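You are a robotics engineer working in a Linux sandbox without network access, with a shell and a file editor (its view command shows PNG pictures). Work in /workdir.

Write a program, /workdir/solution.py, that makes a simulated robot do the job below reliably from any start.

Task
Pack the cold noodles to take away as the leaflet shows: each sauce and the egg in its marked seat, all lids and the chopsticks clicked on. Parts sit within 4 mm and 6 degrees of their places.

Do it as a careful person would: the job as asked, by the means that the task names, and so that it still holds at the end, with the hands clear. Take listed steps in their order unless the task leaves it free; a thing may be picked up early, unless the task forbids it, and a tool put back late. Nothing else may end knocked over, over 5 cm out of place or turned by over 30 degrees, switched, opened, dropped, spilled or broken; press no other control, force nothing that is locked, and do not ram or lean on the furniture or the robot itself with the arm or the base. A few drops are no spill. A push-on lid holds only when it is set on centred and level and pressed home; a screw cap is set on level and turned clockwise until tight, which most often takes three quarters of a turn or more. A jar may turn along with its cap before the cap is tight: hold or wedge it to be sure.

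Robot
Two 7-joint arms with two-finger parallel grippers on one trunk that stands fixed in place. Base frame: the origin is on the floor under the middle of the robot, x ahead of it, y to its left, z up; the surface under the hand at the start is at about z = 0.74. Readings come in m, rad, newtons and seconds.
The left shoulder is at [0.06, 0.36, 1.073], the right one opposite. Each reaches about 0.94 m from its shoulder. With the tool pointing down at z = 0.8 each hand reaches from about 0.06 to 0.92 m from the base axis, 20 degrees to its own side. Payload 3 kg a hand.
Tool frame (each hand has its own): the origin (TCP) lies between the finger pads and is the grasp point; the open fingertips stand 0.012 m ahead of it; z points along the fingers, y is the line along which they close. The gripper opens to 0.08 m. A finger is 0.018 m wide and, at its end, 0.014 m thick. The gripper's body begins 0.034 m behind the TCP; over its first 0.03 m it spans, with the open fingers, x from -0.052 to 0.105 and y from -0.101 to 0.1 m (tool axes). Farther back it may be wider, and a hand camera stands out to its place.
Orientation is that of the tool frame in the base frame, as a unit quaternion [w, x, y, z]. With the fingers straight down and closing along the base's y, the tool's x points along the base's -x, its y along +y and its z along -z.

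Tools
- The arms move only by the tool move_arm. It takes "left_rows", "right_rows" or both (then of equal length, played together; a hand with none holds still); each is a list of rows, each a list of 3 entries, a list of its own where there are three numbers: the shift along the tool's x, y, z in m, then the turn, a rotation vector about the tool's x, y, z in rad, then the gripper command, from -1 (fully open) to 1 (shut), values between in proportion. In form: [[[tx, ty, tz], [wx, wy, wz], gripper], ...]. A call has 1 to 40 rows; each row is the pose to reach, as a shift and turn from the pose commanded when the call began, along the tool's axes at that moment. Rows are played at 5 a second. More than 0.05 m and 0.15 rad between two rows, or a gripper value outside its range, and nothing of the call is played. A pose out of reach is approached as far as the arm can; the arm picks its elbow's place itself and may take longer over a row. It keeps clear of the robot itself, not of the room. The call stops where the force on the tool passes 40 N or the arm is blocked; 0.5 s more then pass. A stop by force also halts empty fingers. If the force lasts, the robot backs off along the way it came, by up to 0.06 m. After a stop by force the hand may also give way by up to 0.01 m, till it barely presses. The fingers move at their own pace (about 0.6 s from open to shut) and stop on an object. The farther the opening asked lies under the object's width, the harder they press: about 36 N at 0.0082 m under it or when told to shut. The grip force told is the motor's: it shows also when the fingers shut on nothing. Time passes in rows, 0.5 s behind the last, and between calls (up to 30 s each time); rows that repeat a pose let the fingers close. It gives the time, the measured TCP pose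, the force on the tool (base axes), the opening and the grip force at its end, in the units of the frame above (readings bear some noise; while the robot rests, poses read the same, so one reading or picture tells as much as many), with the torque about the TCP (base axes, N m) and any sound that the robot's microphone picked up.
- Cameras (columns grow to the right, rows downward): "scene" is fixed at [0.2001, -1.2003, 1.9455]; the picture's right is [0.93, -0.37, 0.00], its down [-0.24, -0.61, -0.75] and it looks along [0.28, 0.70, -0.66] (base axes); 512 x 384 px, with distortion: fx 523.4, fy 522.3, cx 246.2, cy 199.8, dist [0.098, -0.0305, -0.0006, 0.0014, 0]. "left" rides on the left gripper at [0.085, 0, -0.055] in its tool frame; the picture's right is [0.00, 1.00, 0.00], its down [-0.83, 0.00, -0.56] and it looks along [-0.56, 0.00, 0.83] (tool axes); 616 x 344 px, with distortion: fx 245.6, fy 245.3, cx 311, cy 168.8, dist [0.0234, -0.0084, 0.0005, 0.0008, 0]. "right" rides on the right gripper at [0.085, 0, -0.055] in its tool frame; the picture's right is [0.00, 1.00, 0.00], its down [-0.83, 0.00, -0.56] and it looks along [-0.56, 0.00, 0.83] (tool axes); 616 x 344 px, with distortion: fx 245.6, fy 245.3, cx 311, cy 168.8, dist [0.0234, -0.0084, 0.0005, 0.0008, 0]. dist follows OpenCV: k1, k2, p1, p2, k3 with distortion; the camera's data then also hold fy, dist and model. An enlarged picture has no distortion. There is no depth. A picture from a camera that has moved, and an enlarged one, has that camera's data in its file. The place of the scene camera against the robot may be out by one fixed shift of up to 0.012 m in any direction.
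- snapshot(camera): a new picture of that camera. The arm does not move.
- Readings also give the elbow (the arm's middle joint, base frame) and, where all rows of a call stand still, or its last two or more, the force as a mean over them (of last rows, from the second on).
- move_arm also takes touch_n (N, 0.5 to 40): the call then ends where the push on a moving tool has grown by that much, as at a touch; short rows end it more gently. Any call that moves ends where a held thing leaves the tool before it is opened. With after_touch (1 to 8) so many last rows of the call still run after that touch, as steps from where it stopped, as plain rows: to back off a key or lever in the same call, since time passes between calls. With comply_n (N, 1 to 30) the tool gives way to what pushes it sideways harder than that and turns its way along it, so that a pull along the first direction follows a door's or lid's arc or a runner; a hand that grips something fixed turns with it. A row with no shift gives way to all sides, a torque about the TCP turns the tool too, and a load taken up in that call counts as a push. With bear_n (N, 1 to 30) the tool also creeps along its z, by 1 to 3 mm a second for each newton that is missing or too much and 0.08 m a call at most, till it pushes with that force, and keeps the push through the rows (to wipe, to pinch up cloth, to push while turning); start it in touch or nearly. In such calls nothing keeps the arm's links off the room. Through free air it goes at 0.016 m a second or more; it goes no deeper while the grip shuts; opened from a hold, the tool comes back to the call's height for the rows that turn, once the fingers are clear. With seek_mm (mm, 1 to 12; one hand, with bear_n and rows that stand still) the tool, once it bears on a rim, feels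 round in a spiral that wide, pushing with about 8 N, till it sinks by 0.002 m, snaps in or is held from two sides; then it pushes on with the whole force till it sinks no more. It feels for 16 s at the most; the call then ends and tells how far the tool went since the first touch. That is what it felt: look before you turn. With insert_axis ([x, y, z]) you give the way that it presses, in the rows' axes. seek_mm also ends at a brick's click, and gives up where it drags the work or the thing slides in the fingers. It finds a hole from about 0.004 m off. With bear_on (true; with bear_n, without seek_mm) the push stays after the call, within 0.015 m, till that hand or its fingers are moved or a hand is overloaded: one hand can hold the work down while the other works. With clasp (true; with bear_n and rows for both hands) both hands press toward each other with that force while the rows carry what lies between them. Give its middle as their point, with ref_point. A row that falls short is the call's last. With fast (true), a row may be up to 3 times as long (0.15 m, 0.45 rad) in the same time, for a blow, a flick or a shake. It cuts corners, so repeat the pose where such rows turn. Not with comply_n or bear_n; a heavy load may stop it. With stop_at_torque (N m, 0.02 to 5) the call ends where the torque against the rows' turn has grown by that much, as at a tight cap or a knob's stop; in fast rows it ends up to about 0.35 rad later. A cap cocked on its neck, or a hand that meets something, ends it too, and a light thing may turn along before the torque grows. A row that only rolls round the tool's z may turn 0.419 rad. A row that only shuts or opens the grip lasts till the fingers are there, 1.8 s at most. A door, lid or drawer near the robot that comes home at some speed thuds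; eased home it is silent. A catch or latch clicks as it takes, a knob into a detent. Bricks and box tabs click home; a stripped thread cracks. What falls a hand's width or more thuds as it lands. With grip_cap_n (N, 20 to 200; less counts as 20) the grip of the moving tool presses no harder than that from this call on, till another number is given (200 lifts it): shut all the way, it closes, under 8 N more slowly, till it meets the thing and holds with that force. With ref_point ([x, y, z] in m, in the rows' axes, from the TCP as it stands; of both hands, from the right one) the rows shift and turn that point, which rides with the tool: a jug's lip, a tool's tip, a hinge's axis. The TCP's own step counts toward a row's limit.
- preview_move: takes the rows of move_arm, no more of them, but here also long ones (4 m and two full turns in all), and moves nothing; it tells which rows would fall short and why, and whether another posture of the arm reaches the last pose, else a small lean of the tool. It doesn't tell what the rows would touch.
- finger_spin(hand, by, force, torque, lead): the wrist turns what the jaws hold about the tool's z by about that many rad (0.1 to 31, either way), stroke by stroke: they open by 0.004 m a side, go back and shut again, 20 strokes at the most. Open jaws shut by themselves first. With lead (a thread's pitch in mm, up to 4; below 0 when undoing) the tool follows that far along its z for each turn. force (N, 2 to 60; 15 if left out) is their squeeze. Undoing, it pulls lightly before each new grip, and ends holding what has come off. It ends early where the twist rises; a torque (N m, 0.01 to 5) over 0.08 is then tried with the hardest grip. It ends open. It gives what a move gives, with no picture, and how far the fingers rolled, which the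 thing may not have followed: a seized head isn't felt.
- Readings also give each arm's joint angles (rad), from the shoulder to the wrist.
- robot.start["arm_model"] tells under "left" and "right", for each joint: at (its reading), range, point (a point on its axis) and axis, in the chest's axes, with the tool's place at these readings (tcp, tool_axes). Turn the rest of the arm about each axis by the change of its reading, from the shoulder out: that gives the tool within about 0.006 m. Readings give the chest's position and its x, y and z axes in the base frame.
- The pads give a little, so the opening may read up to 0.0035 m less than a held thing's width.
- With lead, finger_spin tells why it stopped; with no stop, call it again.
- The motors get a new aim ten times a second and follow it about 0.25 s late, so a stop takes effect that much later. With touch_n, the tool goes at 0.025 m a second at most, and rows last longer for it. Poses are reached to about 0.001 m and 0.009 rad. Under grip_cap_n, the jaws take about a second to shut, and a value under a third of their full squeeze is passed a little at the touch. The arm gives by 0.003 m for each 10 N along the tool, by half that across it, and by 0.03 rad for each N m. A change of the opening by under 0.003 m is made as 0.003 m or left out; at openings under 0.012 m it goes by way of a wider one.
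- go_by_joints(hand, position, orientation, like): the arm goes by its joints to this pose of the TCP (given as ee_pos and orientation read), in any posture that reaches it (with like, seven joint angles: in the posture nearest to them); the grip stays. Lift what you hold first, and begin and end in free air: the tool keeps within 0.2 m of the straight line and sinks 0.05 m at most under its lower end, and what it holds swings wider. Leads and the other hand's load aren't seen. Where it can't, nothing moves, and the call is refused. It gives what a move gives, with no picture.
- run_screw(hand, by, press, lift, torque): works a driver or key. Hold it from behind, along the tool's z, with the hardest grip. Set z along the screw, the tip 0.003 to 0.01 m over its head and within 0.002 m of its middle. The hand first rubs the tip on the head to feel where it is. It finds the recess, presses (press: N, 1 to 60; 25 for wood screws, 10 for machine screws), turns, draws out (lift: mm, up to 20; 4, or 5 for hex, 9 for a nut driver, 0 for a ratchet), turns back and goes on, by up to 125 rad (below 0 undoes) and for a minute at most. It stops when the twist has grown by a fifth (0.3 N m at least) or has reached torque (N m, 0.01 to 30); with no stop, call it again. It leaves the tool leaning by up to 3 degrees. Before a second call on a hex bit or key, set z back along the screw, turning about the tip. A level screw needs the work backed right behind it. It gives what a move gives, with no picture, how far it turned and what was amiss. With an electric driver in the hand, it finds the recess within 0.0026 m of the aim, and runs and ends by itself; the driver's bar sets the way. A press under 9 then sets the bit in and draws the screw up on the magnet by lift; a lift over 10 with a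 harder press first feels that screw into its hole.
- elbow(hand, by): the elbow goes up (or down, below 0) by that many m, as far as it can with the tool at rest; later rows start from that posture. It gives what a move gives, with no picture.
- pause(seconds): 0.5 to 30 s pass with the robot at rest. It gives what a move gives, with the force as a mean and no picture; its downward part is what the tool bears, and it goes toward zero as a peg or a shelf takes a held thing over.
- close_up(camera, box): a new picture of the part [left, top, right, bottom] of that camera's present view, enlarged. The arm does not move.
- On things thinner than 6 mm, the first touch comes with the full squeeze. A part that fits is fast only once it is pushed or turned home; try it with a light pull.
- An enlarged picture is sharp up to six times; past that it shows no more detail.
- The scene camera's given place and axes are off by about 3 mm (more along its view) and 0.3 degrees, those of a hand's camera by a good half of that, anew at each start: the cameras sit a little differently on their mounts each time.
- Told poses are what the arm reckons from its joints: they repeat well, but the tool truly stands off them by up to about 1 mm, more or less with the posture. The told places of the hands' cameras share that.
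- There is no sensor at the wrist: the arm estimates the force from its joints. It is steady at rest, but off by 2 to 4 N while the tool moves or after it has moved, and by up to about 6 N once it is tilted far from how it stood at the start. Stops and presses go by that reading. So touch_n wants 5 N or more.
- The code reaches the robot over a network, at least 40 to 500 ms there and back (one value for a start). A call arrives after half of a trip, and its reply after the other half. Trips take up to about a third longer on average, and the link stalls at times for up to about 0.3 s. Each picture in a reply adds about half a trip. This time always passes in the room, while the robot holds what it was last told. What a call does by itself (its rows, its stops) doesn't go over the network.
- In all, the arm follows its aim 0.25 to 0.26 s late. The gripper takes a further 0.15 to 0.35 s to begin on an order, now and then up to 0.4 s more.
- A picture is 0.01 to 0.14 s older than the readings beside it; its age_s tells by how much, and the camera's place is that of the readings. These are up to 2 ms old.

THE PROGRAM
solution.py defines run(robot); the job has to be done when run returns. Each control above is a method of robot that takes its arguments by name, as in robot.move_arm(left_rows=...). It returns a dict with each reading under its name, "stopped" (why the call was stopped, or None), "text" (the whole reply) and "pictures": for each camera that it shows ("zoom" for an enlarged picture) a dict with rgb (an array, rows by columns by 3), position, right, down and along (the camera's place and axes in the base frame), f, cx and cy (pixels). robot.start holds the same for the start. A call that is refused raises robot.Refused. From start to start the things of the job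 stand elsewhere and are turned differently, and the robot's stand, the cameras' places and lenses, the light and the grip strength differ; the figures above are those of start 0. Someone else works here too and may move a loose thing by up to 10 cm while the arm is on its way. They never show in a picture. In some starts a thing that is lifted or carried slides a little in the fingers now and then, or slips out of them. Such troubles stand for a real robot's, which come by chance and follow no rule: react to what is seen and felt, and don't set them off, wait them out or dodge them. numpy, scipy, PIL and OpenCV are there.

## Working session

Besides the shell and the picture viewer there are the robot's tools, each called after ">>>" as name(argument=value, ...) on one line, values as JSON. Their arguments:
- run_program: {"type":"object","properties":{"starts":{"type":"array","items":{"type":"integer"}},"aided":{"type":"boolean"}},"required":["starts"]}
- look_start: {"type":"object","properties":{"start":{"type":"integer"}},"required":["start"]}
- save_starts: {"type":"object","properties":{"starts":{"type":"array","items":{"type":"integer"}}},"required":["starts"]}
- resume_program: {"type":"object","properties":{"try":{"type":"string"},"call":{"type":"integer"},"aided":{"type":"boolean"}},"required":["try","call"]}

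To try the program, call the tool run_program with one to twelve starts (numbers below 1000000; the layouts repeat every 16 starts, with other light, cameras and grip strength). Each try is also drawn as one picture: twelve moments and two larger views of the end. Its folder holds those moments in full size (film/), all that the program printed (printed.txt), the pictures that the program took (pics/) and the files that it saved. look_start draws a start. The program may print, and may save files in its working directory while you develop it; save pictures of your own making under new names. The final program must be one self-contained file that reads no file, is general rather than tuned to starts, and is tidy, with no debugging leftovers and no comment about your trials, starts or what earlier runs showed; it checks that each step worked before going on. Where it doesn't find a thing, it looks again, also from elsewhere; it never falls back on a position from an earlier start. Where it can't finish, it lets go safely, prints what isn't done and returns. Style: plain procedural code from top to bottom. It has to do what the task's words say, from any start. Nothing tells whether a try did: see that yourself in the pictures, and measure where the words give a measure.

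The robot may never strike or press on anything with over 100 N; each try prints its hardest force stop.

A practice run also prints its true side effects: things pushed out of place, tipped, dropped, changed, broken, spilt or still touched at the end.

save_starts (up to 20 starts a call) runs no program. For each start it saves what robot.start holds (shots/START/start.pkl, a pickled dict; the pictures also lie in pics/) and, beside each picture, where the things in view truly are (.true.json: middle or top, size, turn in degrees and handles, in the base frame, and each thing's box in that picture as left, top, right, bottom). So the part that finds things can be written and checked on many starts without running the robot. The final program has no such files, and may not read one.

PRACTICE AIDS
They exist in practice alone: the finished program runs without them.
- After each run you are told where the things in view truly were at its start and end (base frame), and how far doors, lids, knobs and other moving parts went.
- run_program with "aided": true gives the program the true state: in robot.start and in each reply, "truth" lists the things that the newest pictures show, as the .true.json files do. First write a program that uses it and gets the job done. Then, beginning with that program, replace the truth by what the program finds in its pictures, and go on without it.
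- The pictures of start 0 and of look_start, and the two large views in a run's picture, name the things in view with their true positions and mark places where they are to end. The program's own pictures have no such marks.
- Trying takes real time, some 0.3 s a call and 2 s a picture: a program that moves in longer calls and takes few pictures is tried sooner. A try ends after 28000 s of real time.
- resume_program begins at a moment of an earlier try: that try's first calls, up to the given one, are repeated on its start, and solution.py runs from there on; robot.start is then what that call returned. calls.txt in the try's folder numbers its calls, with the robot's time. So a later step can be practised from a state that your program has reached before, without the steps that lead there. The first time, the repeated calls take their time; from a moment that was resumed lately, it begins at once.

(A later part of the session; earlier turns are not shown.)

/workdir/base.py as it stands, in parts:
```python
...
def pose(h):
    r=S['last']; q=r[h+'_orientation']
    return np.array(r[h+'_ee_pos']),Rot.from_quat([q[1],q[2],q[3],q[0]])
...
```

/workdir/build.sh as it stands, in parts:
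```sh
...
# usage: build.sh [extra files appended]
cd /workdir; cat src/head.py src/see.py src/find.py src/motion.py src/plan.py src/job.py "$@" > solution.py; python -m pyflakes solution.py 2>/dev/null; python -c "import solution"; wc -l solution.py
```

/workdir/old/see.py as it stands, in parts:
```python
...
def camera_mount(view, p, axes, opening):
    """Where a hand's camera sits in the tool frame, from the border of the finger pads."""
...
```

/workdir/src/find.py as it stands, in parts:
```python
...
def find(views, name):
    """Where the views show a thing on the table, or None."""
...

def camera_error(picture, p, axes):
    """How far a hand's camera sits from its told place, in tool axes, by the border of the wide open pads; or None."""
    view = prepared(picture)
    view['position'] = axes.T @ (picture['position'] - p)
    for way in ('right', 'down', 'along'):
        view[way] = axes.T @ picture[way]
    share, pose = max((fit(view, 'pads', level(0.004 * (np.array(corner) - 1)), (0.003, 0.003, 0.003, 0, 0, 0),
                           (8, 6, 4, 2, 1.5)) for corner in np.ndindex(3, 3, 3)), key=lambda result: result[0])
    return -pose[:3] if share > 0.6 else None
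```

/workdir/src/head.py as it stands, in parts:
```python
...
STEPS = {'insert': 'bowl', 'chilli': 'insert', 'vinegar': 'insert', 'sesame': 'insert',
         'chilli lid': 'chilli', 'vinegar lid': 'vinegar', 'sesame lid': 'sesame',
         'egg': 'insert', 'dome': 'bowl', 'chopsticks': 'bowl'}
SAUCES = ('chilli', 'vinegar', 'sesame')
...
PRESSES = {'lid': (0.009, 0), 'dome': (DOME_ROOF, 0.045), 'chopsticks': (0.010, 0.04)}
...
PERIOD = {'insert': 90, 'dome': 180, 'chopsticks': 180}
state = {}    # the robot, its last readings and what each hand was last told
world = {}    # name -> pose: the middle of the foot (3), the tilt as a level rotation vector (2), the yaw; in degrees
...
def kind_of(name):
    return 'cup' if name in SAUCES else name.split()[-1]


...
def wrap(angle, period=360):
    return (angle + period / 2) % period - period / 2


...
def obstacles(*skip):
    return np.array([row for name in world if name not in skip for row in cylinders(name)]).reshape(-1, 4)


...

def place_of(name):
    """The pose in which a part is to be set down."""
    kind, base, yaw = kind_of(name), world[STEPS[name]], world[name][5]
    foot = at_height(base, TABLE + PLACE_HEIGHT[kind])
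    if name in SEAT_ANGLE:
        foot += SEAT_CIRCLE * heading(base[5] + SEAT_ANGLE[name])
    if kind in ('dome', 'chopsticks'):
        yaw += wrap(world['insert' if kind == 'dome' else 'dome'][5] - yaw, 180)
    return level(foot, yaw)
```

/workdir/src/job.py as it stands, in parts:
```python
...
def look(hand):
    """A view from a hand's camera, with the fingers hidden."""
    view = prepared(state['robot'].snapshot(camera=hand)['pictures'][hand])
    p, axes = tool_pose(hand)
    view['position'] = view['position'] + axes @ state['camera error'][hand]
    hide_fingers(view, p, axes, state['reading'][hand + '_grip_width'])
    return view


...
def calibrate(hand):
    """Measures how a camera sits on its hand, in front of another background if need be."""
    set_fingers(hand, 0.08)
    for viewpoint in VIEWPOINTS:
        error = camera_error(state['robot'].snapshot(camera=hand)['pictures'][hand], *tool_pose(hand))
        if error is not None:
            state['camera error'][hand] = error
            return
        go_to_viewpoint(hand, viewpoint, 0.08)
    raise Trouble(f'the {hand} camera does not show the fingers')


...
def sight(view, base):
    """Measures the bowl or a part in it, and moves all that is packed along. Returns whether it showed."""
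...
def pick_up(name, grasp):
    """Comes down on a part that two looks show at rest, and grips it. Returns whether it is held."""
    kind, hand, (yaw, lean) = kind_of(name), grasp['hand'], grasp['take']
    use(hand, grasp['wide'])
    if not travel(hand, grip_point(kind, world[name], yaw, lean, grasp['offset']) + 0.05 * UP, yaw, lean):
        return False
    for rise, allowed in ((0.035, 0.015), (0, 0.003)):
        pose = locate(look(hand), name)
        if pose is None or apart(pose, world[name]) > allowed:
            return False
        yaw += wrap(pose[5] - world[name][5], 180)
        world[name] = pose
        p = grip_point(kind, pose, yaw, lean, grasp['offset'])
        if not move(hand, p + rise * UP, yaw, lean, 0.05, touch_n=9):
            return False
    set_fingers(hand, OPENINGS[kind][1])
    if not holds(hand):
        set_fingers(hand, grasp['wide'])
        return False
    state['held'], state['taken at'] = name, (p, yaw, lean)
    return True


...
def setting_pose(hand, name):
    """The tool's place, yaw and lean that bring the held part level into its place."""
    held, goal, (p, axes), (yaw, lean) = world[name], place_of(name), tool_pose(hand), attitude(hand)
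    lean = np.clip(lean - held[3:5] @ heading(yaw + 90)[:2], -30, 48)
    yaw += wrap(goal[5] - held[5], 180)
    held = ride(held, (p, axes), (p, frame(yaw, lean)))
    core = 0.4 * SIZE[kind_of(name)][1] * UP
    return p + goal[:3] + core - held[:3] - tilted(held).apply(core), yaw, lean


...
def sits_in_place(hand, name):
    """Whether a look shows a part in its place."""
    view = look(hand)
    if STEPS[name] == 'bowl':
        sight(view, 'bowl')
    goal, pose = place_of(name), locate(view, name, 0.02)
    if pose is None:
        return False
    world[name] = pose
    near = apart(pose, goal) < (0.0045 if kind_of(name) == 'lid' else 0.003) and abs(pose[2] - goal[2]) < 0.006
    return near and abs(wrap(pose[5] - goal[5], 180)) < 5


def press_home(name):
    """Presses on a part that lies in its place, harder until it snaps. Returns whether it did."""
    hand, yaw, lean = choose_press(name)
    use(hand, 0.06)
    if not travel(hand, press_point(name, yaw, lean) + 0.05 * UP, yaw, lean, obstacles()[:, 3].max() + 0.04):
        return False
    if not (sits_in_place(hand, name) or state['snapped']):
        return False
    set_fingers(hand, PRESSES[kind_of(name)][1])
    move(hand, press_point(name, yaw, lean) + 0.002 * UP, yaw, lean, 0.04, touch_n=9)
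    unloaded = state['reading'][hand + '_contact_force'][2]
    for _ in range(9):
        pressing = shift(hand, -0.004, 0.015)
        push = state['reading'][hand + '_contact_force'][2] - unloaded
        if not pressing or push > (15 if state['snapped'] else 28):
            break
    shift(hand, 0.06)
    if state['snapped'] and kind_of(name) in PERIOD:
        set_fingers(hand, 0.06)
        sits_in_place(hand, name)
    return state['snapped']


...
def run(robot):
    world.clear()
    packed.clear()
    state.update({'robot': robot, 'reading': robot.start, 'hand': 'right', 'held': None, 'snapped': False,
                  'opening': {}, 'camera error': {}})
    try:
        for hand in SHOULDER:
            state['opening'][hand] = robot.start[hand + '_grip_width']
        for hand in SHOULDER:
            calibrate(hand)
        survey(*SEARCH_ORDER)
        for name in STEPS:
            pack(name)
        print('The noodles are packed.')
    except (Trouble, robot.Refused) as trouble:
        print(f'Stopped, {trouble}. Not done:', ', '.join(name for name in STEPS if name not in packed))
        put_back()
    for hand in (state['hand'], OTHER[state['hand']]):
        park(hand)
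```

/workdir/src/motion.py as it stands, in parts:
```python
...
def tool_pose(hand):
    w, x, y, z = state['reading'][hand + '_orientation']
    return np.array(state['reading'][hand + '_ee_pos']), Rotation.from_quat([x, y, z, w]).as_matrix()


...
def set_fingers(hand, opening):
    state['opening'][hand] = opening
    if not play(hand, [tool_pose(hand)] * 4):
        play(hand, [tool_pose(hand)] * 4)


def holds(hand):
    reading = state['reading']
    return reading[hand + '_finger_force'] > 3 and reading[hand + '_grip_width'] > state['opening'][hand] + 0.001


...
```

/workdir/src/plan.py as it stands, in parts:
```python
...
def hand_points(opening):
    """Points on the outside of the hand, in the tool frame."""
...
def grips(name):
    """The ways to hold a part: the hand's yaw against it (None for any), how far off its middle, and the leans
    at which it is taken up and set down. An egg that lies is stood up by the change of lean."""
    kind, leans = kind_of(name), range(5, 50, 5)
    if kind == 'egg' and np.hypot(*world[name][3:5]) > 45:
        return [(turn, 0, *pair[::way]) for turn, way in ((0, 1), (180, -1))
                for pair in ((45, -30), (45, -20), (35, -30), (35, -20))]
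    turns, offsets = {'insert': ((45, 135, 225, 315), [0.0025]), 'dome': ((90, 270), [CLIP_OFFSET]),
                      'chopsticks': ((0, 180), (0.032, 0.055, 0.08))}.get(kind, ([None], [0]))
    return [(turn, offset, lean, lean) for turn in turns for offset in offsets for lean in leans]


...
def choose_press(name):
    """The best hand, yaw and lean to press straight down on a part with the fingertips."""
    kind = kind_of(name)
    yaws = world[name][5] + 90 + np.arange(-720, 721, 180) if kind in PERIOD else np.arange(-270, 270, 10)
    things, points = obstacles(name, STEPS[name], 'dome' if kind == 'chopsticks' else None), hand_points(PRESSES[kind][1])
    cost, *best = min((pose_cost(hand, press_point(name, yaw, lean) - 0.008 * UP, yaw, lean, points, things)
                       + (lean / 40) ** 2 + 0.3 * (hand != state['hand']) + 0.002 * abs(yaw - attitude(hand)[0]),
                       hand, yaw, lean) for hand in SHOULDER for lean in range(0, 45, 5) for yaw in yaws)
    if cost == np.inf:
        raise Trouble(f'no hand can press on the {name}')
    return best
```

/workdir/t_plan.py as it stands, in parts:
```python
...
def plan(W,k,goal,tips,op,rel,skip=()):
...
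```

```bash
cd /workdir && cat runs/024_start20/log.txt | cut -c1-170 | head -400
```

```text
   fingers 0.0800 0.08 0.1
   fingers 0.0800 0.08 0.1
 look 1 survey right call 7 t 8.1
  survey bowl [0.788 0.033 0.74  0.    0.    0.   ] err [-2.2 -1.1  0. ] dyaw 0.0 tilt 0/0
  survey insert [  0.637   0.259   0.74    0.      0.    263.049] err [-2.7 -1.7  0. ] dyaw 0.0 tilt 0/0
  survey dome [ 0.827  0.314  0.74   0.     0.    88.964] err [-4.2 -3.5  0. ] dyaw 4.0 tilt 0/0
  survey chopsticks [ 0.606  0.054  0.751  0.     0.    94.454] err [-1.3 -1.6 -1.1] dyaw 0.5 tilt 0/0
  survey egg [ 0.805 -0.167  0.744  0.     0.     0.   ] err [-0.8 -0.4  0.1] dyaw 0.0 tilt 0/0
  survey chilli [ 0.684 -0.165  0.74   0.     0.     0.   ] err [-1.9 -0.4  0. ] dyaw 0.0 tilt 0/0
  survey vinegar [ 0.787 -0.263  0.74   0.     0.     0.   ] err [-1.7 -0.7  0. ] dyaw 0.0 tilt 0/0
  survey sesame [ 0.729 -0.093  0.74   0.     0.     0.   ] err [-1.6 -0.7  0. ] dyaw 0.0 tilt 0/0
  survey chilli lid [ 0.596 -0.083  0.74   0.     0.     0.   ] err [-1.3 -0.8  0.5] dyaw 0.0 tilt 0/0
  survey vinegar lid [ 0.604 -0.187  0.74   0.     0.     0.   ] err [-1.6 -1.6  0.5] dyaw 0.0 tilt 0/0
  survey sesame lid [ 0.687 -0.293  0.74   0.     0.     0.   ] err [-1.8 -1.2  0.5] dyaw 0.0 tilt 0/0
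=== PACK insert call 7
 grasp insert {'cost': 0.15, 'hand': 'left', 'take': [-141.95, 20.0], 'put': [-141.95, 20.0], 'offset': 0.0, 'wide': 0.06}
 look 2 pick_up left call 12 t 22.6
  locate insert [  0.6408   0.2632   0.74     0.       0.     263.0279] err [0.8 2.2 0. ] dyaw 0.0 tilt 0/0
   move True call 13 off [0.2 0.8 0.7] [ 0.5 -0.2] F [0.3, -0.7, 3.4]
 look 3 pick_up left call 14 t 24.1
  locate insert [  0.6409   0.2631   0.74     0.       0.     263.0495] err [0.9 2.1 0. ] dyaw 0.0 tilt 0/0
   move True call 15 off [-0.   0.4 -0.5] [-0.1 -0. ] F [3.5, -1.0, 2.3]
   fingers 0.0380 0.0442 36.0
  pick_up insert True call 16
 look 4 set_down left call 19 t 33.5
  in_fingers insert change [ 2.   2.4  0.1  0.3  0.4 -0. ] err [ 1.7  2.  -0.3] dyaw 0.1 tilt 0/0 w 0.0442 35.5
  locate bowl [0.7909 0.036  0.74   0.     0.     0.    ] err [0.9 2.  0. ] dyaw 0.0 tilt 0/0
   move True call 22 off [-0.4 -0.2  1.2] [-0.  0.] F [-0.2, 0.0, 3.6]
   fingers 0.0540 0.0541 0.0
  set_down insert True call 24
 look 5 sits_in_place left call 25 t 41.6
  locate bowl [0.791  0.0357 0.74   0.     0.     0.    ] err [1.  1.7 0. ] dyaw 0.0 tilt 0/0
  locate insert [  0.7906   0.0361   0.7916   0.       0.     -96.8066] err [ 1.6  2.1 -0.4] dyaw 0.2 tilt 0/0
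  sits insert True [-0.4  0.3 -0.4  0.   0.   0. ]
=== PACK chilli call 25
 grasp chilli {'cost': 0.04, 'hand': 'left', 'take': [-174, 20], 'put': [-154, 20], 'offset': 0, 'wide': 0.06}
 look 6 pick_up left call 29 t 47.4
  locate chilli [ 0.6875 -0.1633  0.74    0.      0.      0.    ] err [1.5 1.7 0. ] dyaw 0.0 tilt 0/0
   move True call 30 off [-0.6  0.5 -0.2] [-0.1 -0.2] F [1.1, -0.6, 2.7]
 look 7 pick_up left call 31 t 48.8
  locate chilli [ 0.6878 -0.1632  0.74    0.      0.      0.    ] err [1.8 1.8 0. ] dyaw 0.0 tilt 0/0
   move True call 32 off [ 0.6 -0.2  0.6] [ 0.3 -0. ] F [0.4, 0.0, 3.0]
   fingers 0.0400 0.0444 35.9
  pick_up chilli True call 33
 look 8 set_down left call 36 t 57.5
  in_fingers chilli change [-0.   0.1  0.1  0.   0.   0. ] err [ 1.3  1.  -0.1] dyaw 0.0 tilt 0/0 w 0.0444 35.6
  locate insert [  0.7907   0.0359   0.7914   0.       0.     -96.8309] err [ 1.7  1.9 -0.6] dyaw 0.2 tilt 0/0
   move True call 39 off [ 0.5 -0.   1.3] [ 0.  -0.1] F [0.5, 0.1, 3.3]
   fingers 0.0520 0.0524 0.1
  set_down chilli True call 41
 look 9 sits_in_place left call 42 t 65.0
  locate chilli [ 0.8245  0.0625  0.796   0.      0.     19.5456] err [1.5 2.5 0. ] dyaw 0.0 tilt 0/0
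  sits chilli True [0.7 0.6 0.  0.  0.  0. ]
=== PACK vinegar call 42
 grasp vinegar {'cost': 0.41, 'hand': 'right', 'take': [110, 35], 'put': [-106, 35], 'offset': 0, 'wide': 0.06}
 look 10 pick_up right call 47 t 77.6
  locate vinegar [ 0.7885 -0.263   0.74    0.      0.      0.    ] err [-0.5 -1.   0. ] dyaw 0.0 tilt 0/0
   move True call 48 off [-0.7 -0.1 -0.6] [ 0.3 -0. ] F [-0.9, 1.0, -0.2]
 look 11 pick_up right call 49 t 79.0
  locate vinegar [ 0.7887 -0.263   0.74    0.      0.      0.    ] err [-0.3 -1.   0. ] dyaw 0.0 tilt 0/0
   move True call 50 off [0.5 0.2 0.6] [-0.3 -0. ] F [-0.1, 1.5, -0.7]
   fingers 0.0400 0.0451 35.2
  pick_up vinegar True call 51
 look 12 set_down right call 55 t 95.1
  in_fingers vinegar change [-0.9  0.1 -1.6 -0.  -0.   0. ] err [ 0.2 -0.2  0.5] dyaw 0.0 tilt 0/1 w 0.0451 36.4
  locate insert [  0.7889   0.0345   0.7922   0.       0.     -96.7823] err [-0.1  0.5  0.2] dyaw 0.2 tilt 0/0
   move True call 58 off [ 0.4 -0.3  1.7] [ 0.1 -0.1] F [-0.1, -0.2, 3.5]
   fingers 0.0520 0.0521 0.0
  set_down vinegar True call 60
 look 13 sits_in_place right call 61 t 102.7
  locate vinegar [  0.8152   0.001    0.7959   0.       0.     144.0121] err [ 0.2 -0.  -0.1] dyaw 0.0 tilt 0/0
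  sits vinegar True [ 0.3 -0.5 -0.1  0.   0.   0. ]
=== PACK sesame call 61
 grasp sesame {'cost': 0.11, 'hand': 'left', 'take': [-158, 20], 'put': [-186, 20], 'offset': 0, 'wide': 0.06}
 look 14 pick_up left call 66 t 115.1
  locate sesame [ 0.7324 -0.0904  0.74    0.      0.      0.    ] err [1.4 1.6 0. ] dyaw 0.0 tilt 0/0
   move True call 67 off [-0.2 -0.4 -0.5] [ 0.1 -0.2] F [0.6, -1.3, 1.4]
 look 15 pick_up left call 68 t 116.5
  locate sesame [ 0.7324 -0.0904  0.74    0.      0.      0.    ] err [1.4 1.6 0. ] dyaw 0.0 tilt 0/0
   move True call 69 off [0.3 0.4 0. ] [0.1 0.4] F [0.0, -0.9, 3.1]
   fingers 0.0400 0.0442 28.3
  pick_up sesame True call 70
 look 16 set_down left call 73 t 124.5
  in_fingers sesame change [ 0.4  1.4  0.1 -0.   0.  -0. ] err [1.9 0.9 0.4] dyaw 0.0 tilt 0/0 w 0.0442 28.8
  locate insert [  0.7913   0.036    0.7913   0.       0.     -96.8687] err [ 2.3  2.  -0.7] dyaw 0.1 tilt 0/0
   move True call 76 off [ 0.  -0.   1.1] [0.1 0.3] F [-0.1, -1.4, 2.8]
   fingers 0.0520 0.0522 0.0
  set_down sesame True call 78
 look 17 sits_in_place left call 79 t 132.3
  locate sesame [  0.7657   0.0689   0.7959   0.       0.     -28.0739] err [ 2.7  0.9 -0.1] dyaw 0.0 tilt 0/0
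  sits sesame True [ 0.4 -0.1 -0.1  0.   0.   0. ]
=== PACK chilli lid call 79
 grasp chilli lid {'cost': 0.11, 'hand': 'left', 'take': [-126, 25], 'put': [-142, 25], 'offset': 0, 'wide': 0.07}
 look 18 pick_up left call 83 t 138.9
  locate chilli lid [ 0.5981 -0.0798  0.74    0.      0.      0.    ] err [1.1 2.2 0.5] dyaw 0.0 tilt 0/0
   move True call 84 off [ 0.   0.4 -0.4] [0.  0.1] F [-1.2, -0.5, 1.8]
 look 19 pick_up left call 85 t 140.4
  locate chilli lid [ 0.5982 -0.0798  0.74    0.      0.      0.    ] err [1.2 2.2 0.5] dyaw 0.0 tilt 0/0
   move True call 86 off [-0.4 -0.6  0.3] [-0.1 -0.1] F [1.6, -0.2, 1.0]
   fingers 0.0460 0.0506 36.1
  pick_up chilli lid True call 87
 look 20 set_down left call 90 t 149.3
  in_fingers chilli lid change [-0.3 -0.2 -0.1  0.  -0.   0. ] err [ 1.2  1.  -0.4] dyaw 0.0 tilt 0/0 w 0.0506 36.0
  locate chilli [ 0.8238  0.0624  0.7963  0.      0.     19.5456] err [0.8 2.4 0.3] dyaw 0.0 tilt 0/0
   move True call 93 off [ 0.4 -0.3  0.2] [-0.1 -0.1] F [0.6, -0.7, 2.9]
   fingers 0.0570 0.0566 0.1
  set_down chilli lid True call 95
 press chilli lid ['left', np.int64(-170), 15]
 look 21 sits_in_place left call 97 t 158.7
  locate chilli lid [  0.8248   0.0622   0.8207   0.       0.     -15.7099] err [ 1.8  1.2 -0.8] dyaw 0.0 tilt 0/0
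  sits chilli lid True [ 0.9 -0.1 -0.8  0.   0.   0. ]
   fingers 0.0000 0.0 26.8
   move True call 99 off [-0.3 -0.3  0.2] [-0.1 -0.1] F [0.5, -2.6, 0.9]
   push [0.8287 0.0628 0.8437] [-0.5, -1.2, 6.3] False
   push [0.8295 0.0626 0.8435] [-0.9, -0.7, 10.0] False
   push [0.8298 0.0625 0.8432] [-0.2, -1.4, 15.8] False
   >> call 103 167.4 heard: snap
   push [0.83   0.062  0.8421] [-2.8, -0.5, 20.0] True
  press_home chilli lid True call 104
=== PACK vinegar lid call 104
 grasp vinegar lid {'cost': 0.36, 'hand': 'right', 'take': [126, 35], 'put': [-102, 35], 'offset': 0, 'wide': 0.07}
 look 22 pick_up right call 110 t 186.0
  locate vinegar lid [ 0.6052 -0.1863  0.74    0.      0.      0.    ] err [-0.8 -1.3  0.5] dyaw 0.0 tilt 0/0
   move True call 111 off [0.6 0.3 1. ] [ 0.1 -0.2] F [-0.3, 1.5, 0.3]
 look 23 pick_up right call 112 t 187.4
  locate vinegar lid [ 0.6052 -0.1862  0.74    0.      0.      0.    ] err [-0.8 -1.2  0.5] dyaw 0.0 tilt 0/0
   move True call 113 off [ 0.1  0.3 -0.8] [-0.3  0.4] F [-0.6, 1.2, -1.1]
   fingers 0.0460 0.0506 35.7
  pick_up vinegar lid True call 114
 look 24 set_down right call 118 t 203.4
  in_fingers vinegar lid change [-0.7 -0.4 -0.7  0.  -0.   0. ] err [ 0.   0.  -0.2] dyaw 0.0 tilt 0/0 w 0.0506 36.0
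  locate vinegar [  0.8152   0.0007   0.7955   0.       0.     144.0121] err [ 0.2 -0.3 -0.5] dyaw 0.0 tilt 0/0
   move True call 121 off [0.2 0.2 0. ] [-0.  -0.3] F [0.1, 0.3, -0.4]
   fingers 0.0570 0.0566 0.0
  set_down vinegar lid True call 123
 press vinegar lid ['left', np.int64(-180), 20]
 look 25 sits_in_place left call 127 t 220.3
  locate vinegar lid [  0.8175   0.0024   0.8208   0.       0.     131.8865] err [ 1.5  1.4 -0.7] dyaw 0.0 tilt 0/0
  sits vinegar lid True [ 2.4  1.7 -0.7  0.   0.   0. ]
   fingers 0.0000 0.0 27.6
   move True call 129 off [ 0.5 -0.2 -0.1] [0.2 0. ] F [-0.5, -0.7, 2.6]
   push [0.8209 0.0019 0.8439] [-0.7, -0.2, 7.7] False
   push [0.8211 0.002  0.8437] [-0.8, -0.8, 11.4] False
   push [0.8213 0.0019 0.8434] [-0.6, -0.1, 16.7] False
   >> call 133 228.8 heard: snap
   push [0.8218 0.0016 0.8424] [-2.9, 0.6, 20.8] True
  press_home vinegar lid True call 134
=== PACK sesame lid call 134
 grasp sesame lid {'cost': 0.03, 'hand': 'right', 'take': [126, 20], 'put': [166, 20], 'offset': 0, 'wide': 0.07}
 look 26 pick_up right call 140 t 247.3
  locate sesame lid None [([0.823, 0.06, 0.824], 0), ([0.815, 0.002, 0.824], 0), ([0.698, -0.253, 0.745], 0)]
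  pick_up sesame lid False call 140
NOTE pick_up(sesame lid)@140
NOTE survey(sesame lid)@140
 look 27 survey right call 143 t 254.5
  survey bowl [0.789 0.034 0.74  0.    0.    0.   ] err [-0.7 -0.1  0. ] dyaw 0.0 tilt 0/0
  survey dome [ 0.827  0.314  0.74   0.     0.    84.412] err [-3.9 -3.4  0. ] dyaw -0.6 tilt 0/0
  survey chopsticks [ 0.606  0.055  0.75   0.     0.    94.418] err [-0.9 -1.5 -1.7] dyaw 0.4 tilt 0/0
  survey egg [ 0.806 -0.168  0.744  0.     0.     0.   ] err [ 0.1 -1.3 -0. ] dyaw 0.0 tilt 0/0
  survey sesame lid [ 0.703 -0.228  0.74   0.     0.     0.   ] err [-1.  -1.8  0.5] dyaw 0.0 tilt 0/0
 grasp sesame lid {'cost': 0.06, 'hand': 'right', 'take': [70, 20], 'put': [166, 20], 'offset': 0, 'wide': 0.07}
 look 28 pick_up right call 146 t 262.5
  locate sesame lid [ 0.7032 -0.227   0.74    0.      0.      0.    ] err [-0.8 -1.   0.5] dyaw 0.0 tilt 0/0
   move True call 147 off [-0.   0.6  1.3] [0.2 0.1] F [1.1, 0.8, -1.0]
 look 29 pick_up right call 148 t 263.9
  locate sesame lid [ 0.7034 -0.227   0.74    0.      0.      0.    ] err [-0.6 -1.   0.5] dyaw 0.0 tilt 0/0
   move True call 149 off [ 0.1 -0.3 -0.7] [0.1 0.3] F [0.1, 1.0, -0.5]
   fingers 0.0460 0.0509 36.1
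  pick_up sesame lid True call 150
 look 30 set_down right call 153 t 274.3
  in_fingers sesame lid change [-0.1 -0.7 -2.1  0.   0.   0. ] err [-1.7 -0.5 -2.6] dyaw 0.0 tilt 1/3 w 0.0505 34.1
  locate sesame [  0.7638   0.067    0.7965   0.       0.     -28.0739] err [-0.2 -1.   0.5] dyaw 0.0 tilt 0/0
   move True call 156 off [-0.4  0.6  3.7] [-0. -0.] F [-1.0, 1.0, 4.3]
   fingers 0.0570 0.0575 0.0
  set_down sesame lid True call 158
 press sesame lid ['right', np.int64(180), 15]
 look 31 sits_in_place right call 160 t 283.8
  locate sesame lid [ 0.764   0.0667  0.8211  0.      0.     96.4047] err [-0.  -0.3 -0.4] dyaw 0.0 tilt 0/0
  sits sesame lid True [ 0.2 -0.3 -0.4  0.   0.   0. ]
   fingers 0.0000 0.0 26.3
   move True call 162 off [-0.2  0.  -0.4] [0.  0.2] F [-0.2, 1.9, -0.3]
   push [0.7679 0.067  0.844 ] [-0.4, 1.1, 3.0] False
   push [0.7684 0.0673 0.8435] [-0.6, 1.5, 9.1] False
   push [0.7689 0.0678 0.8433] [-1.6, -0.2, 12.9] False
   push [0.7691 0.0682 0.8431] [-2.4, -0.2, 18.4] False
   >> call 167 293.5 heard: snap
   push [0.7692 0.0679 0.8419] [-4.4, -1.8, 22.7] True
  press_home sesame lid True call 168
=== PACK egg call 168
 grasp egg {'cost': 0.91, 'hand': 'right', 'take': [138, 5], 'put': [218, 5], 'offset': 0, 'wide': 0.06}
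 look 32 pick_up right call 172 t 300.8
  locate egg [ 0.8064 -0.168   0.7445  0.      0.      0.    ] err [ 0.4 -1.   0.5] dyaw 0.0 tilt 0/0
   move True call 173 off [0.2 0.  0.7] [ 0.1 -0.1] F [0.9, 0.8, -0.7]
 look 33 pick_up right call 174 t 302.1
  locate egg [ 0.8061 -0.1677  0.7443  0.      0.      0.    ] err [ 0.1 -0.7  0.3] dyaw 0.0 tilt 0/0
   move True call 175 off [ 0.5 -0.  -0.4] [ 0.1 -0.1] F [1.2, 1.5, -1.2]
   fingers 0.0370 0.0389 17.0
  pick_up egg True call 176
 look 34 set_down right call 179 t 311.8
  in_fingers egg change [0. 0. 0. 0. 0. 0.] err [0.3 0.  1.1] dyaw 0.0 tilt 0/0 w 0.0389 16.5
  locate insert [  0.7894   0.0343   0.7918   0.       0.     -96.8231] err [-0.6  0.3 -0.2] dyaw 0.2 tilt 0/0
   move True call 182 off [0.1 0.7 1.4] [-0.1  0.1] F [-0.7, 1.5, 1.9]
   fingers 0.0480 0.0479 0.0
  set_down egg True call 184
 look 35 sits_in_place right call 185 t 319.6
  locate egg [0.757 0.009 0.796 0.    0.    0.   ] err [ 1. -0.  0.] dyaw 0.0 tilt 0/0
  sits egg False [0.5 0.6 0.  0.  0.  0. ]
NOTE sits(egg)@185
 grasp egg {'cost': 1.91, 'hand': 'left', 'take': [-142, 5], 'put': [-142, 5], 'offset': 0, 'wide': 0.05}
 look 36 pick_up left call 190 t 330.7
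  locate egg [0.7587 0.0117 0.7962 0.     0.     0.    ] err [2.7 2.7 0.2] dyaw 0.0 tilt 0/0
   move True call 191 off [ 0.6  0.  -0.1] [-0.   0.3] F [2.4, -1.2, 2.7]
 look 37 pick_up left call 192 t 332.1
  locate egg [0.7586 0.0117 0.7958 0.     0.     0.    ] err [ 2.6  2.7 -0.2] dyaw 0.0 tilt 0/0
   move True call 193 off [-0.3 -0.3  0.8] [ 0.2 -0.1] F [0.7, 0.1, 1.3]
   fingers 0.0370 0.039 15.6
  pick_up egg True call 194
 look 38 set_down left call 197 t 338.8
  in_fingers egg change [0. 0. 0. 0. 0. 0.] err [ 2.9  1.5 -0. ] dyaw 0.0 tilt 1/0 w 0.0385 13.9
  locate insert [  0.7909   0.0365   0.7913   0.       0.     -96.8128] err [ 0.9  2.5 -0.7] dyaw 0.2 tilt 0/0
   move True call 200 off [0.4 0.1 0.9] [-0.1 -0.1] F [1.0, -0.5, 5.9]
   fingers 0.0480 0.0485 0.0
  set_down egg True call 202
 look 39 sits_in_place left call 203 t 346.6
  locate egg [0.7575 0.0105 0.7958 0.     0.     0.    ] err [ 2.5  2.5 -0.2] dyaw 0.0 tilt 0/0
  sits egg True [-0.4 -0.  -0.2  0.   0.   0. ]
=== PACK dome call 203
 grasp dome {'cost': 0.74, 'hand': 'left', 'take': [-185.59, 15.0], 'put': [-186.81, 15.0], 'offset': 0.02, 'wide': 0.05}
 look 40 pick_up left call 207 t 352.2
  locate dome [ 0.8334  0.3181  0.74    0.      0.     84.751 ] err [2.4 1.1 0. ] dyaw -0.2 tilt 0/0
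   move True call 208 off [ 0.   0.2 -0.1] [-0.3 -0.3] F [1.6, -1.6, 2.6]
 look 41 pick_up left call 209 t 353.6
  locate dome [ 0.8333  0.318   0.74    0.      0.     84.8921] err [2.3 1.  0. ] dyaw -0.1 tilt 0/0
   move True call 210 off [ 0.2 -0.2 -0. ] [0.  0.1] F [1.7, -0.9, 2.8]
   fingers 0.0230 0.0311 32.2
  pick_up dome True call 211
 look 42 set_down left call 214 t 362.9
  in_fingers dome change [-0.3  1.5 -1.   0.6  1.  -0.5] err [ 2.1  1.1 -1.2] dyaw -0.3 tilt 1/0 w 0.0311 32.2
  locate bowl [0.7923 0.0355 0.74   0.     0.     0.    ] err [2.3 1.5 0. ] dyaw 0.0 tilt 0/0
   move True call 217 off [0.2 0.1 1.6] [-0.1  0.5] F [0.8, -3.1, 3.8]
   >> call 218 369.2 heard: snap
   fingers 0.0450 0.0451 0.1
  set_down dome True call 219
 press dome ['left', np.float64(-186.8127703760411), 10]
 look 43 sits_in_place left call 221 t 371.8
  locate bowl [0.7923 0.0357 0.74   0.     0.     0.    ] err [2.3 1.7 0. ] dyaw 0.0 tilt 0/0
  locate dome [ 0.7915  0.0358  0.7964  0.      0.     83.1649] err [ 1.5  1.8 -0.6] dyaw -0.8 tilt 0/0
  sits dome True [-0.7  0.1 -0.6  0.   0.  -0. ]
   fingers 0.0450 0.0451 0.1
   move True call 223 off [0.1 0.1 0.1] [ 0.  -0.1] F [1.8, -2.3, 2.0]
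   push [0.7966 0.0354 0.8685] [-0.2, -1.2, 6.8] True
   push [0.7966 0.0354 0.8684] [-2.1, -0.2, 12.7] True
   push [0.7967 0.0354 0.8683] [-4.2, 0.9, 18.5] True
   fingers 0.0600 0.0601 0.0
 look 44 sits_in_place left call 229 t 382.6
  locate bowl [0.7855 0.0346 0.74   0.     0.     0.    ] err [-4.5  0.6  0. ] dyaw 0.0 tilt 0/0
  locate dome [ 0.7916  0.036   0.7963  0.      0.     83.1201] err [ 1.6  2.  -0.7] dyaw -0.9 tilt 0/0
  sits dome False [ 6.1  1.4 -0.7  0.   0.  -0.1]
NOTE sits(dome)@229
  press_home dome True call 229
=== PACK chopsticks call 229
 grasp chopsticks {'cost': 2.87, 'hand': 'right', 'take': [-85.58, 30.0], 'put': [-96.88, 30.0], 'offset': 0.08, 'wide': 0.04}
 look 45 pick_up right call 235 t 400.4
  locate chopsticks [ 0.6065  0.0561  0.751  -0.1531  0.0088 94.318 ] err [-0.5  0.1 -1. ] dyaw 0.3 tilt 0/0
   move True call 236 off [-0.4  0.1  0.1] [-0.2 -0.3] F [0.0, 0.2, 0.2]
 look 46 pick_up right call 237 t 401.7
  locate chopsticks [ 0.6066  0.0565  0.7517 -0.1475  0.0252 94.1923] err [-0.4  0.5 -0.3] dyaw 0.2 tilt 0/0
   move True call 238 off [ 0.4 -0.8 -0.4] [0.2 0.3] F [-0.3, 0.1, 0.1]
   fingers 0.0120 0.0185 37.0
  pick_up chopsticks True call 239
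 look 47 set_down right call 242 t 410.1
  in_fingers chopsticks change [-0.6 -1.2 -2.8 -0.9  0.1  0.2] err [-0.8 -0.8 -3.1] dyaw -0.1 tilt 1/0 w 0.0184 37.0
  locate bowl [0.7893 0.0346 0.74   0.     0.     0.    ] err [-0.7  0.6  0. ] dyaw 0.0 tilt 0/0
   move True call 245 off [ 0.2 -0.9 -0.1] [ 0.2 -0.3] F [-1.0, 0.2, 1.2]
   fingers 0.0300 0.0304 0.1
  set_down chopsticks True call 247
 press chopsticks ['left', np.float64(-186.87988385773457), 5]
 look 48 sits_in_place left call 251 t 425.8
  locate bowl [0.7959 0.0353 0.74   0.     0.     0.    ] err [5.9 1.3 0. ] dyaw 0.0 tilt 0/0
  locate chopsticks [ 0.7907  0.0282  0.8634 -0.4733  0.0439 78.8336] err [ 0.7 -6.8 -0.6] dyaw -4.2 tilt 0/8
  sits chopsticks False [-5.2 -7.1 -0.6 -0.5  0.  -4.3]
NOTE sits(chopsticks)@251
  press_home chopsticks False call 251
NOTE press_home(chopsticks)@251
 grasp chopsticks {'cost': 3.5, 'hand': 'right', 'take': [-101.17, 25.0], 'put': [-96.88, 25.0], 'offset': 0.08, 'wide': 0.03}
 look 49 pick_up right call 256 t 435.5
  locate chopsticks [ 0.7894  0.0311  0.8634  0.2118 -0.0865 83.5804] err [-0.6 -3.9 -0.6] dyaw 0.6 tilt 0/8
   move True call 257 off [-0.3 -0.   0.5] [0.1 0.5] F [0.5, 0.3, 0.2]
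 look 50 pick_up right call 258 t 436.9
  locate chopsticks [ 0.7892  0.0304  0.8633  0.0818  0.0175 83.8359] err [-0.8 -4.6 -0.7] dyaw 0.8 tilt 0/8
   move True call 259 off [ 0.5 -0.3  0. ] [-0.2  0. ] F [0.1, 0.4, -0.3]
   fingers 0.0120 0.019 36.7
  pick_up chopsticks True call 260
 look 51 set_down right call 263 t 442.9
  in_fingers chopsticks change [ 0.6  0.7 -3.4  0.5 -0.  -1. ] err [-0.8 -4.2 -4.9] dyaw -0.6 tilt 1/7 w 0.019 37.1
  locate bowl [0.7895 0.0346 0.74   0.     0.     0.    ] err [-0.5  0.6  0. ] dyaw 0.0 tilt 0/0
   move True call 266 off [ 0.4  0.1 -0.3] [-0.   0.2] F [-0.1, 0.7, 0.0]
   fingers 0.0300 0.0299 0.0
  set_down chopsticks True call 268
 press chopsticks ['left', np.float64(-186.87988385773457), 5]
 look 52 sits_in_place left call 272 t 458.8
  locate bowl [0.7927 0.0354 0.74   0.     0.     0.    ] err [2.7 1.4 0. ] dyaw 0.0 tilt 0/0
  locate chopsticks [ 0.7932  0.0454  0.8641 -0.0785 -0.043  84.1832] err [3.2 7.4 9.1] dyaw 0.2 tilt 0/0
  sits chopsticks False [ 0.5 10.   0.1 -0.1 -0.   1.1]
NOTE sits(chopsticks)@272
  press_home chopsticks False call 272
NOTE press_home(chopsticks)@272
 grasp chopsticks {'cost': 3.81, 'hand': 'left', 'take': [84.18, 20.0], 'put': [83.12, 20.0], 'offset': 0.08, 'wide': 0.03}
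 look 53 pick_up left call 277 t 472.0
  locate chopsticks [ 0.792   0.0327  0.864  -0.4099  0.1064 84.61  ] err [ 2.  -5.3  9. ] dyaw 0.6 tilt 0/0
   move True call 278 off [-0.3 -0.5  0.5] [-0.4 -0.1] F [2.6, -1.0, 2.0]
 look 54 pick_up left call 279 t 473.5
  locate chopsticks [ 0.7919  0.0304  0.8641  0.0713  0.0331 84.5488] err [ 1.9 -7.6  9.1] dyaw 0.5 tilt 0/0
   move True call 280 off [0.6 0.1 0.4] [-0.   0.2] F [0.4, -1.1, 0.8]
   fingers 0.0120 0.0121 0.1
   fingers 0.0330 0.0331 0.0
  pick_up chopsticks False call 282
NOTE pick_up(chopsticks)@282
NOTE survey(chopsticks)@282
 look 55 survey left call 285 t 484.1
  survey bowl [0.793 0.035 0.74  0.    0.    0.   ] err [2.7 1.4 0. ] dyaw 0.0 tilt 0/0
  survey chopsticks [ 0.905  0.072  0.748  0.     0.    84.631] err [ 113.6   34.4 -107.3] dyaw -0.4 tilt 0/0
 grasp chopsticks None
NOTE nograsp chopsticks
NOTE survey(chopsticks)@285
 look 56 survey left call 287 t 486.1
  survey bowl [0.793 0.035 0.74  0.    0.    0.   ] err [2.7 1.4 0. ] dyaw 0.0 tilt 0/0
  survey chopsticks [ 0.906  0.073  0.747  0.     0.    84.503] err [ 115.1   34.8 -108.4] dyaw -0.5 tilt 0/0
 grasp chopsticks None
NOTE nograsp chopsticks
NOTE survey(chopsticks)@287
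 look 57 survey left call 289 t 488.0
  survey bowl [0.793 0.035 0.74  0.    0.    0.   ] err [2.7 1.4 0. ] dyaw 0.0 tilt 0/0
  survey chopsticks [ 0.905  0.072  0.747  0.     0.    84.555] err [ 113.8   34.2 -108.1] dyaw -0.4 tilt 0/0
 grasp chopsticks None
NOTE nograsp chopsticks
NOTE survey(chopsticks)@289
 look 58 survey left call 291 t 489.8
  survey bowl [0.793 0.035 0.74  0.    0.    0.   ] err [2.7 1.4 0. ] dyaw 0.0 tilt 0/0
  survey chopsticks [ 0.906  0.072  0.748  0.     0.    84.729] err [ 114.5   34.1 -107.4] dyaw -0.3 tilt 0/0
 grasp chopsticks None
NOTE nograsp chopsticks
NOTE survey(chopsticks)@291
 look 59 survey left call 293 t 491.6
  survey bowl [0.793 0.035 0.74  0.    0.    0.   ] err [2.7 1.4 0. ] dyaw 0.0 tilt 0/0
  survey chopsticks [ 0.905  0.073  0.748  0.     0.    84.691] err [ 113.6   34.8 -107.5] dyaw -0.3 tilt 0/0
 grasp chopsticks None
NOTE nograsp chopsticks
NOTE survey(chopsticks)@293
 look 60 survey left call 295 t 493.5
  survey bowl [0.793 0.035 0.74  0.    0.    0.   ] err [2.7 1.4 0. ] dyaw 0.0 tilt 0/0
  survey chopsticks [ 0.904  0.073  0.748  0.     0.    84.643] err [ 113.4   34.6 -107.3] dyaw -0.4 tilt 0/0
Stopped, the chopsticks would not go into its place. Not done: chopsticks
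ins1.0 chi0.2 vin0.9 ses1.1 lid0.0 dz-2 lid0.0 dz-2 lid0.0 dz-2 egg2.2 dom0.0 !!cho4.1
```

```bash
cd /workdir && cat > solution.py <<'E'
def run(robot):
    print(robot.start['text'][:1500])
    for k in range(2):
        r=robot.pause(seconds=0.5); print(r['left_grip_width'],r['left_finger_force'])
E
```

```text
(no output)
```

>>> resume_program(try="024_start22", call=23, aided=true)

```text
start 22: the program ran to its end; ended at 58 s after 2 calls; force stops 0; side effects: togo insert is still touched; picture: runs/025_start22/film.png
truly, at the start (base frame, m): takeaway bowl middle [0.732, 0.04, 0.771], turned -91.0 degrees; sauce insert middle [0.644, 0.275, 0.748], turned -81.0 degrees; chilli oil cup middle [0.719, -0.167, 0.755], turned -114.0 degrees; vinegar cup middle [0.816, -0.282, 0.755], turned -80.0 degrees; sesame paste cup middle [0.73, -0.084, 0.755], turned -100.0 degrees; tea egg middle [0.863, -0.125, 0.771], turned -86.0 degrees; cup lid middle [0.578, -0.083, 0.744], turned -100.0 degrees; cup lid middle [0.587, -0.177, 0.744], turned -78.0 degrees; cup lid middle [0.647, -0.307, 0.744], turned -83.0 degrees; dome lid middle [0.829, 0.271, 0.775], turned -85.0 degrees; chopstick pack middle [0.603, 0.065, 0.757], turned -90.0 degrees; chopstick rest middle [0.603, 0.06, 0.746], turned -90.0 degrees
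truly, at the end (base frame, m): takeaway bowl middle [0.732, 0.04, 0.771], turned -91.0 degrees; sauce insert middle [0.683, -0.028, 0.825], turned -83.0 degrees; chilli oil cup middle [0.719, -0.167, 0.755], turned -114.0 degrees; vinegar cup middle [0.816, -0.282, 0.755], turned -80.0 degrees; sesame paste cup middle [0.73, -0.084, 0.755], turned -100.0 degrees; tea egg middle [0.863, -0.125, 0.771], turned -86.0 degrees; cup lid middle [0.578, -0.083, 0.744], turned -100.0 degrees; cup lid middle [0.587, -0.177, 0.744], turned -78.0 degrees; cup lid middle [0.647, -0.307, 0.744], turned -83.0 degrees; dome lid middle [0.829, 0.271, 0.775], turned -85.0 degrees; chopstick pack middle [0.603, 0.065, 0.757], turned -90.0 degrees; chopstick rest middle [0.603, 0.06, 0.746], turned -90.0 degrees; egg stand middle [0.863, -0.125, 0.747], turned -86.0 degrees; leaflet middle [1.069, -0.003, 0.873], turned -96.0 degrees
time: 55.8
left_ee_pos: [0.6836, -0.0265, 0.8445]
left_orientation: [-0.077, 0.878, 0.445, 0.154]
left_contact_force: [-0.2, -0.3, 0.7]
left_moment: [-0.07, -0.02, 0.15]
left_grip_width: 0.0389
left_finger_force: 16.9
left_joint angles: [0.569, 0.859, 0.073, 1.374, -0.497, 0.965, -1.288]
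left_elbow: [0.3039, 0.1968, 1.2169]
right_ee_pos: [0.501, -0.4703, 1.0188]
right_orientation: [0.003, -0.001, 1.0, 0.001]
right_contact_force: [2.0, -0.8, 1.1]
right_moment: [0.06, 0.18, -0.04]
right_grip_width: 0.0
right_finger_force: 25.8
right_joint angles: [-0.124, -0.216, -0.12, 2.456, -0.03, 0.897, -0.225]
right_elbow: [0.0709, -0.3708, 1.399]
left joints allow a turn about the tool's z of: [2.443, -3.84]
chest position: [0.0001, 0.0001, 1.073]
chest axes: [[1.0, -0.0001, 0.0], [0.0001, 1.0, -0.0001], [0.0, 0.0001, 1.0]]
0.0394 8.3
0.0394 8.6
```

```bash
cd /workdir && cp -r src old/src_024 && python - <<'E'
import re
def sub(f,a,b,n=1):
    s=open(f).read(); assert s.count(a)>=1,(f,a); open(f,'w').write(s.replace(a,b) if n==0 else s.replace(a,b,n))
# 1 camera mount
sub('src/find.py','''def camera_error(picture, p, axes):
    """How far a hand's camera sits from its told place, in tool axes, by the border of the wide open pads; or None."""''','''def camera_mount(picture, p, axes):
    """Where a hand's camera sits in the tool frame, measured by the border of the wide open pads; or None."""''')
sub('src/find.py',"return -pose[:3] if share > 0.6 else None","return view['position'] - pose[:3] if share > 0.6 else None")
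sub('src/job.py',"view['position'] = view['position'] + axes @ state['camera error'][hand]","view['position'] = p + axes @ state['mount'][hand]")
sub('src/job.py','''        error = camera_error(state['robot'].snapshot(camera=hand)['pictures'][hand], *tool_pose(hand))
        if error is not None:
            state['camera error'][hand] = error
            return''','''        state['mount'][hand] = camera_mount(state['robot'].snapshot(camera=hand)['pictures'][hand], *tool_pose(hand))
        if state['mount'][hand] is not None:
            return''')
sub('src/job.py',"'camera error': {}","'mount': {}")
# 2 yaw
sub('src/head.py','''def place_of(name):''','''def turn_between(name, a, b):
    """How far a part has to turn from one pose to another; a round one need not."""
    return wrap(b[5] - a[5], 180) if kind_of(name) in PERIOD else 0


def place_of(name):''')
sub('src/head.py',"yaw += wrap(world['insert' if kind == 'dome' else 'dome'][5] - yaw, 180)","yaw += turn_between(name, world[name], world['insert' if kind == 'dome' else 'dome'])")
sub('src/job.py',"yaw += wrap(pose[5] - world[name][5], 180)","yaw += turn_between(name, world[name], pose)")
sub('src/job.py',"yaw += wrap(goal[5] - held[5], 180)","yaw += turn_between(name, held, goal)")
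sub('src/job.py',"abs(wrap(pose[5] - goal[5], 180)) < 5","abs(turn_between(name, pose, goal)) < 5")
# 3 chopsticks on dome
sub('src/head.py',"'chopsticks': 'bowl'}","'chopsticks': 'dome'}")
sub('src/job.py','''    if STEPS[name] == 'bowl':
        sight(view, 'bowl')
''','''    if name in ('insert', 'chopsticks'):
        sight(view, STEPS[name])
''')
sub('src/job.py',"(0.0045 if kind_of(name) == 'lid' else 0.003)","(0.0045 if kind_of(name) in ('lid', 'dome') else 0.003)")
sub('src/plan.py',"things, points = obstacles(name, STEPS[name], 'dome' if kind == 'chopsticks' else None), hand_points(PRESSES[kind][1])","things, points = obstacles(name, STEPS[name]), hand_points(PRESSES[kind][1])")
sub('src/job.py',"    if not (sits_in_place(hand, name) or state['snapped']):","    if not (state['snapped'] or sits_in_place(hand, name)):")
sub('src/job.py','''    if state['snapped'] and kind_of(name) in PERIOD:
        set_fingers(hand, 0.06)
        sits_in_place(hand, name)
''','')
# 5
sub('src/plan.py',"(0.032, 0.055, 0.08)","(0.032, 0.08)")
# 6
sub('src/motion.py','''    reading = state['reading']
    return reading[hand + '_finger_force'] > 3 and reading[hand + '_grip_width'] > state['opening'][hand] + 0.001''','''    return state['reading'][hand + '_finger_force'] > 2''')
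E
grep -n "chopsticks" src/*.py | cut -c1-170; ls runs/024_start2*/ | grep -c pk; cat mont.py
```

```text
src/find.py:11:SEARCH_ORDER = ('bowl', 'insert', 'dome', 'chopsticks', 'egg', *SAUCES, *(sauce + ' lid' for sauce in SAUCES))
src/find.py:31:                      'chopsticks': (0.01, 0.008), 'insert': (0.004, 0.012), 'bowl': (0.062, 0.0745)}[kind_of(name)]
src/find.py:79:        yaws = np.arange(0, PERIOD[kind], 4 if kind == 'chopsticks' else 6) if kind in PERIOD else [0]
src/find.py:80:        rise = 0.008 * (kind == 'chopsticks')
src/find.py:112:    tilt = 2 * (kind == 'chopsticks')
src/head.py:1:"""Packs the cold noodles as the leaflet shows: insert, sauce cups, their lids, egg, dome, chopsticks.
src/head.py:4:are measured in one picture. Lids and chopsticks count as on only once they were heard to snap.
src/head.py:19:         'egg': 'insert', 'dome': 'bowl', 'chopsticks': 'dome'}
src/head.py:21:SUPPORTS = {'egg': 'stand', 'chopsticks': 'rest'}
src/head.py:30:        'egg': (0.021, 0.054), 'dome': (0.080, 0.070), 'chopsticks': (0.012, 0.010),
src/head.py:32:HALF_LENGTH = {'chopsticks': 0.085, 'rest': 0.05}
src/head.py:34:PLACE_HEIGHT = {'insert': 0.052, 'cup': 0.056, 'lid': 0.0815, 'egg': 0.056, 'dome': 0.057, 'chopsticks': 0.124}
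src/head.py:37:            'egg': (0.058, 0.037, 0.048), 'dome': (0.052, 0.023, 0.045), 'chopsticks': (0.038, 0.012, 0.030)}
src/head.py:39:STEP_ASIDE = {'insert': 0.08, 'cup': 0.055, 'lid': 0.055, 'egg': 0.055, 'dome': 0, 'chopsticks': 0}
src/head.py:41:PRESSES = {'lid': (0.009, 0), 'dome': (DOME_ROOF, 0.045), 'chopsticks': (0.010, 0.04)}
src/head.py:43:PERIOD = {'insert': 90, 'dome': 180, 'chopsticks': 180}
src/head.py:133:    if kind in ('dome', 'chopsticks'):
src/job.py:150:    if name in ('insert', 'chopsticks'):
src/plan.py:49:                      'chopsticks': ((0, 180), (0.032, 0.08))}.get(kind, ([None], [0]))
src/plan.py:57:    tips = {'insert': 0.0065, 'cup': 0.015, 'lid': 0.002, 'dome': DOME_ROOF + 0.002, 'chopsticks': 0.0015}[kind]
src/see.py:40:    'chopsticks': block(0.19, 0.0197, 0.001, 0.009, 0),
227
import sys,cv2,numpy as np
def mont(ims,cols,out,scale=1.0):
    ims=[cv2.imread(i) if isinstance(i,str) else i for i in ims]
    ims=[cv2.resize(i,None,fx=scale,fy=scale,interpolation=cv2.INTER_AREA if scale<1 else cv2.INTER_CUBIC) for i in ims]
    h=max(i.shape[0] for i in ims);w=max(i.shape[1] for i in ims)
    rows=(len(ims)+cols-1)//cols
    M=np.zeros((rows*h,cols*w,3),np.uint8)
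    for k,i in enumerate(ims):
        if i.ndim==2:i=cv2.cvtColor(i,cv2.COLOR_GRAY2BGR)
        M[k//cols*h:k//cols*h+i.shape[0],k%cols*w:k%cols*w+i.shape[1]]=i
    cv2.imwrite(out,M)
if __name__=='__main__':
    mont(sys.argv[4:],int(sys.argv[2]),sys.argv[1],float(sys.argv[3]))
```

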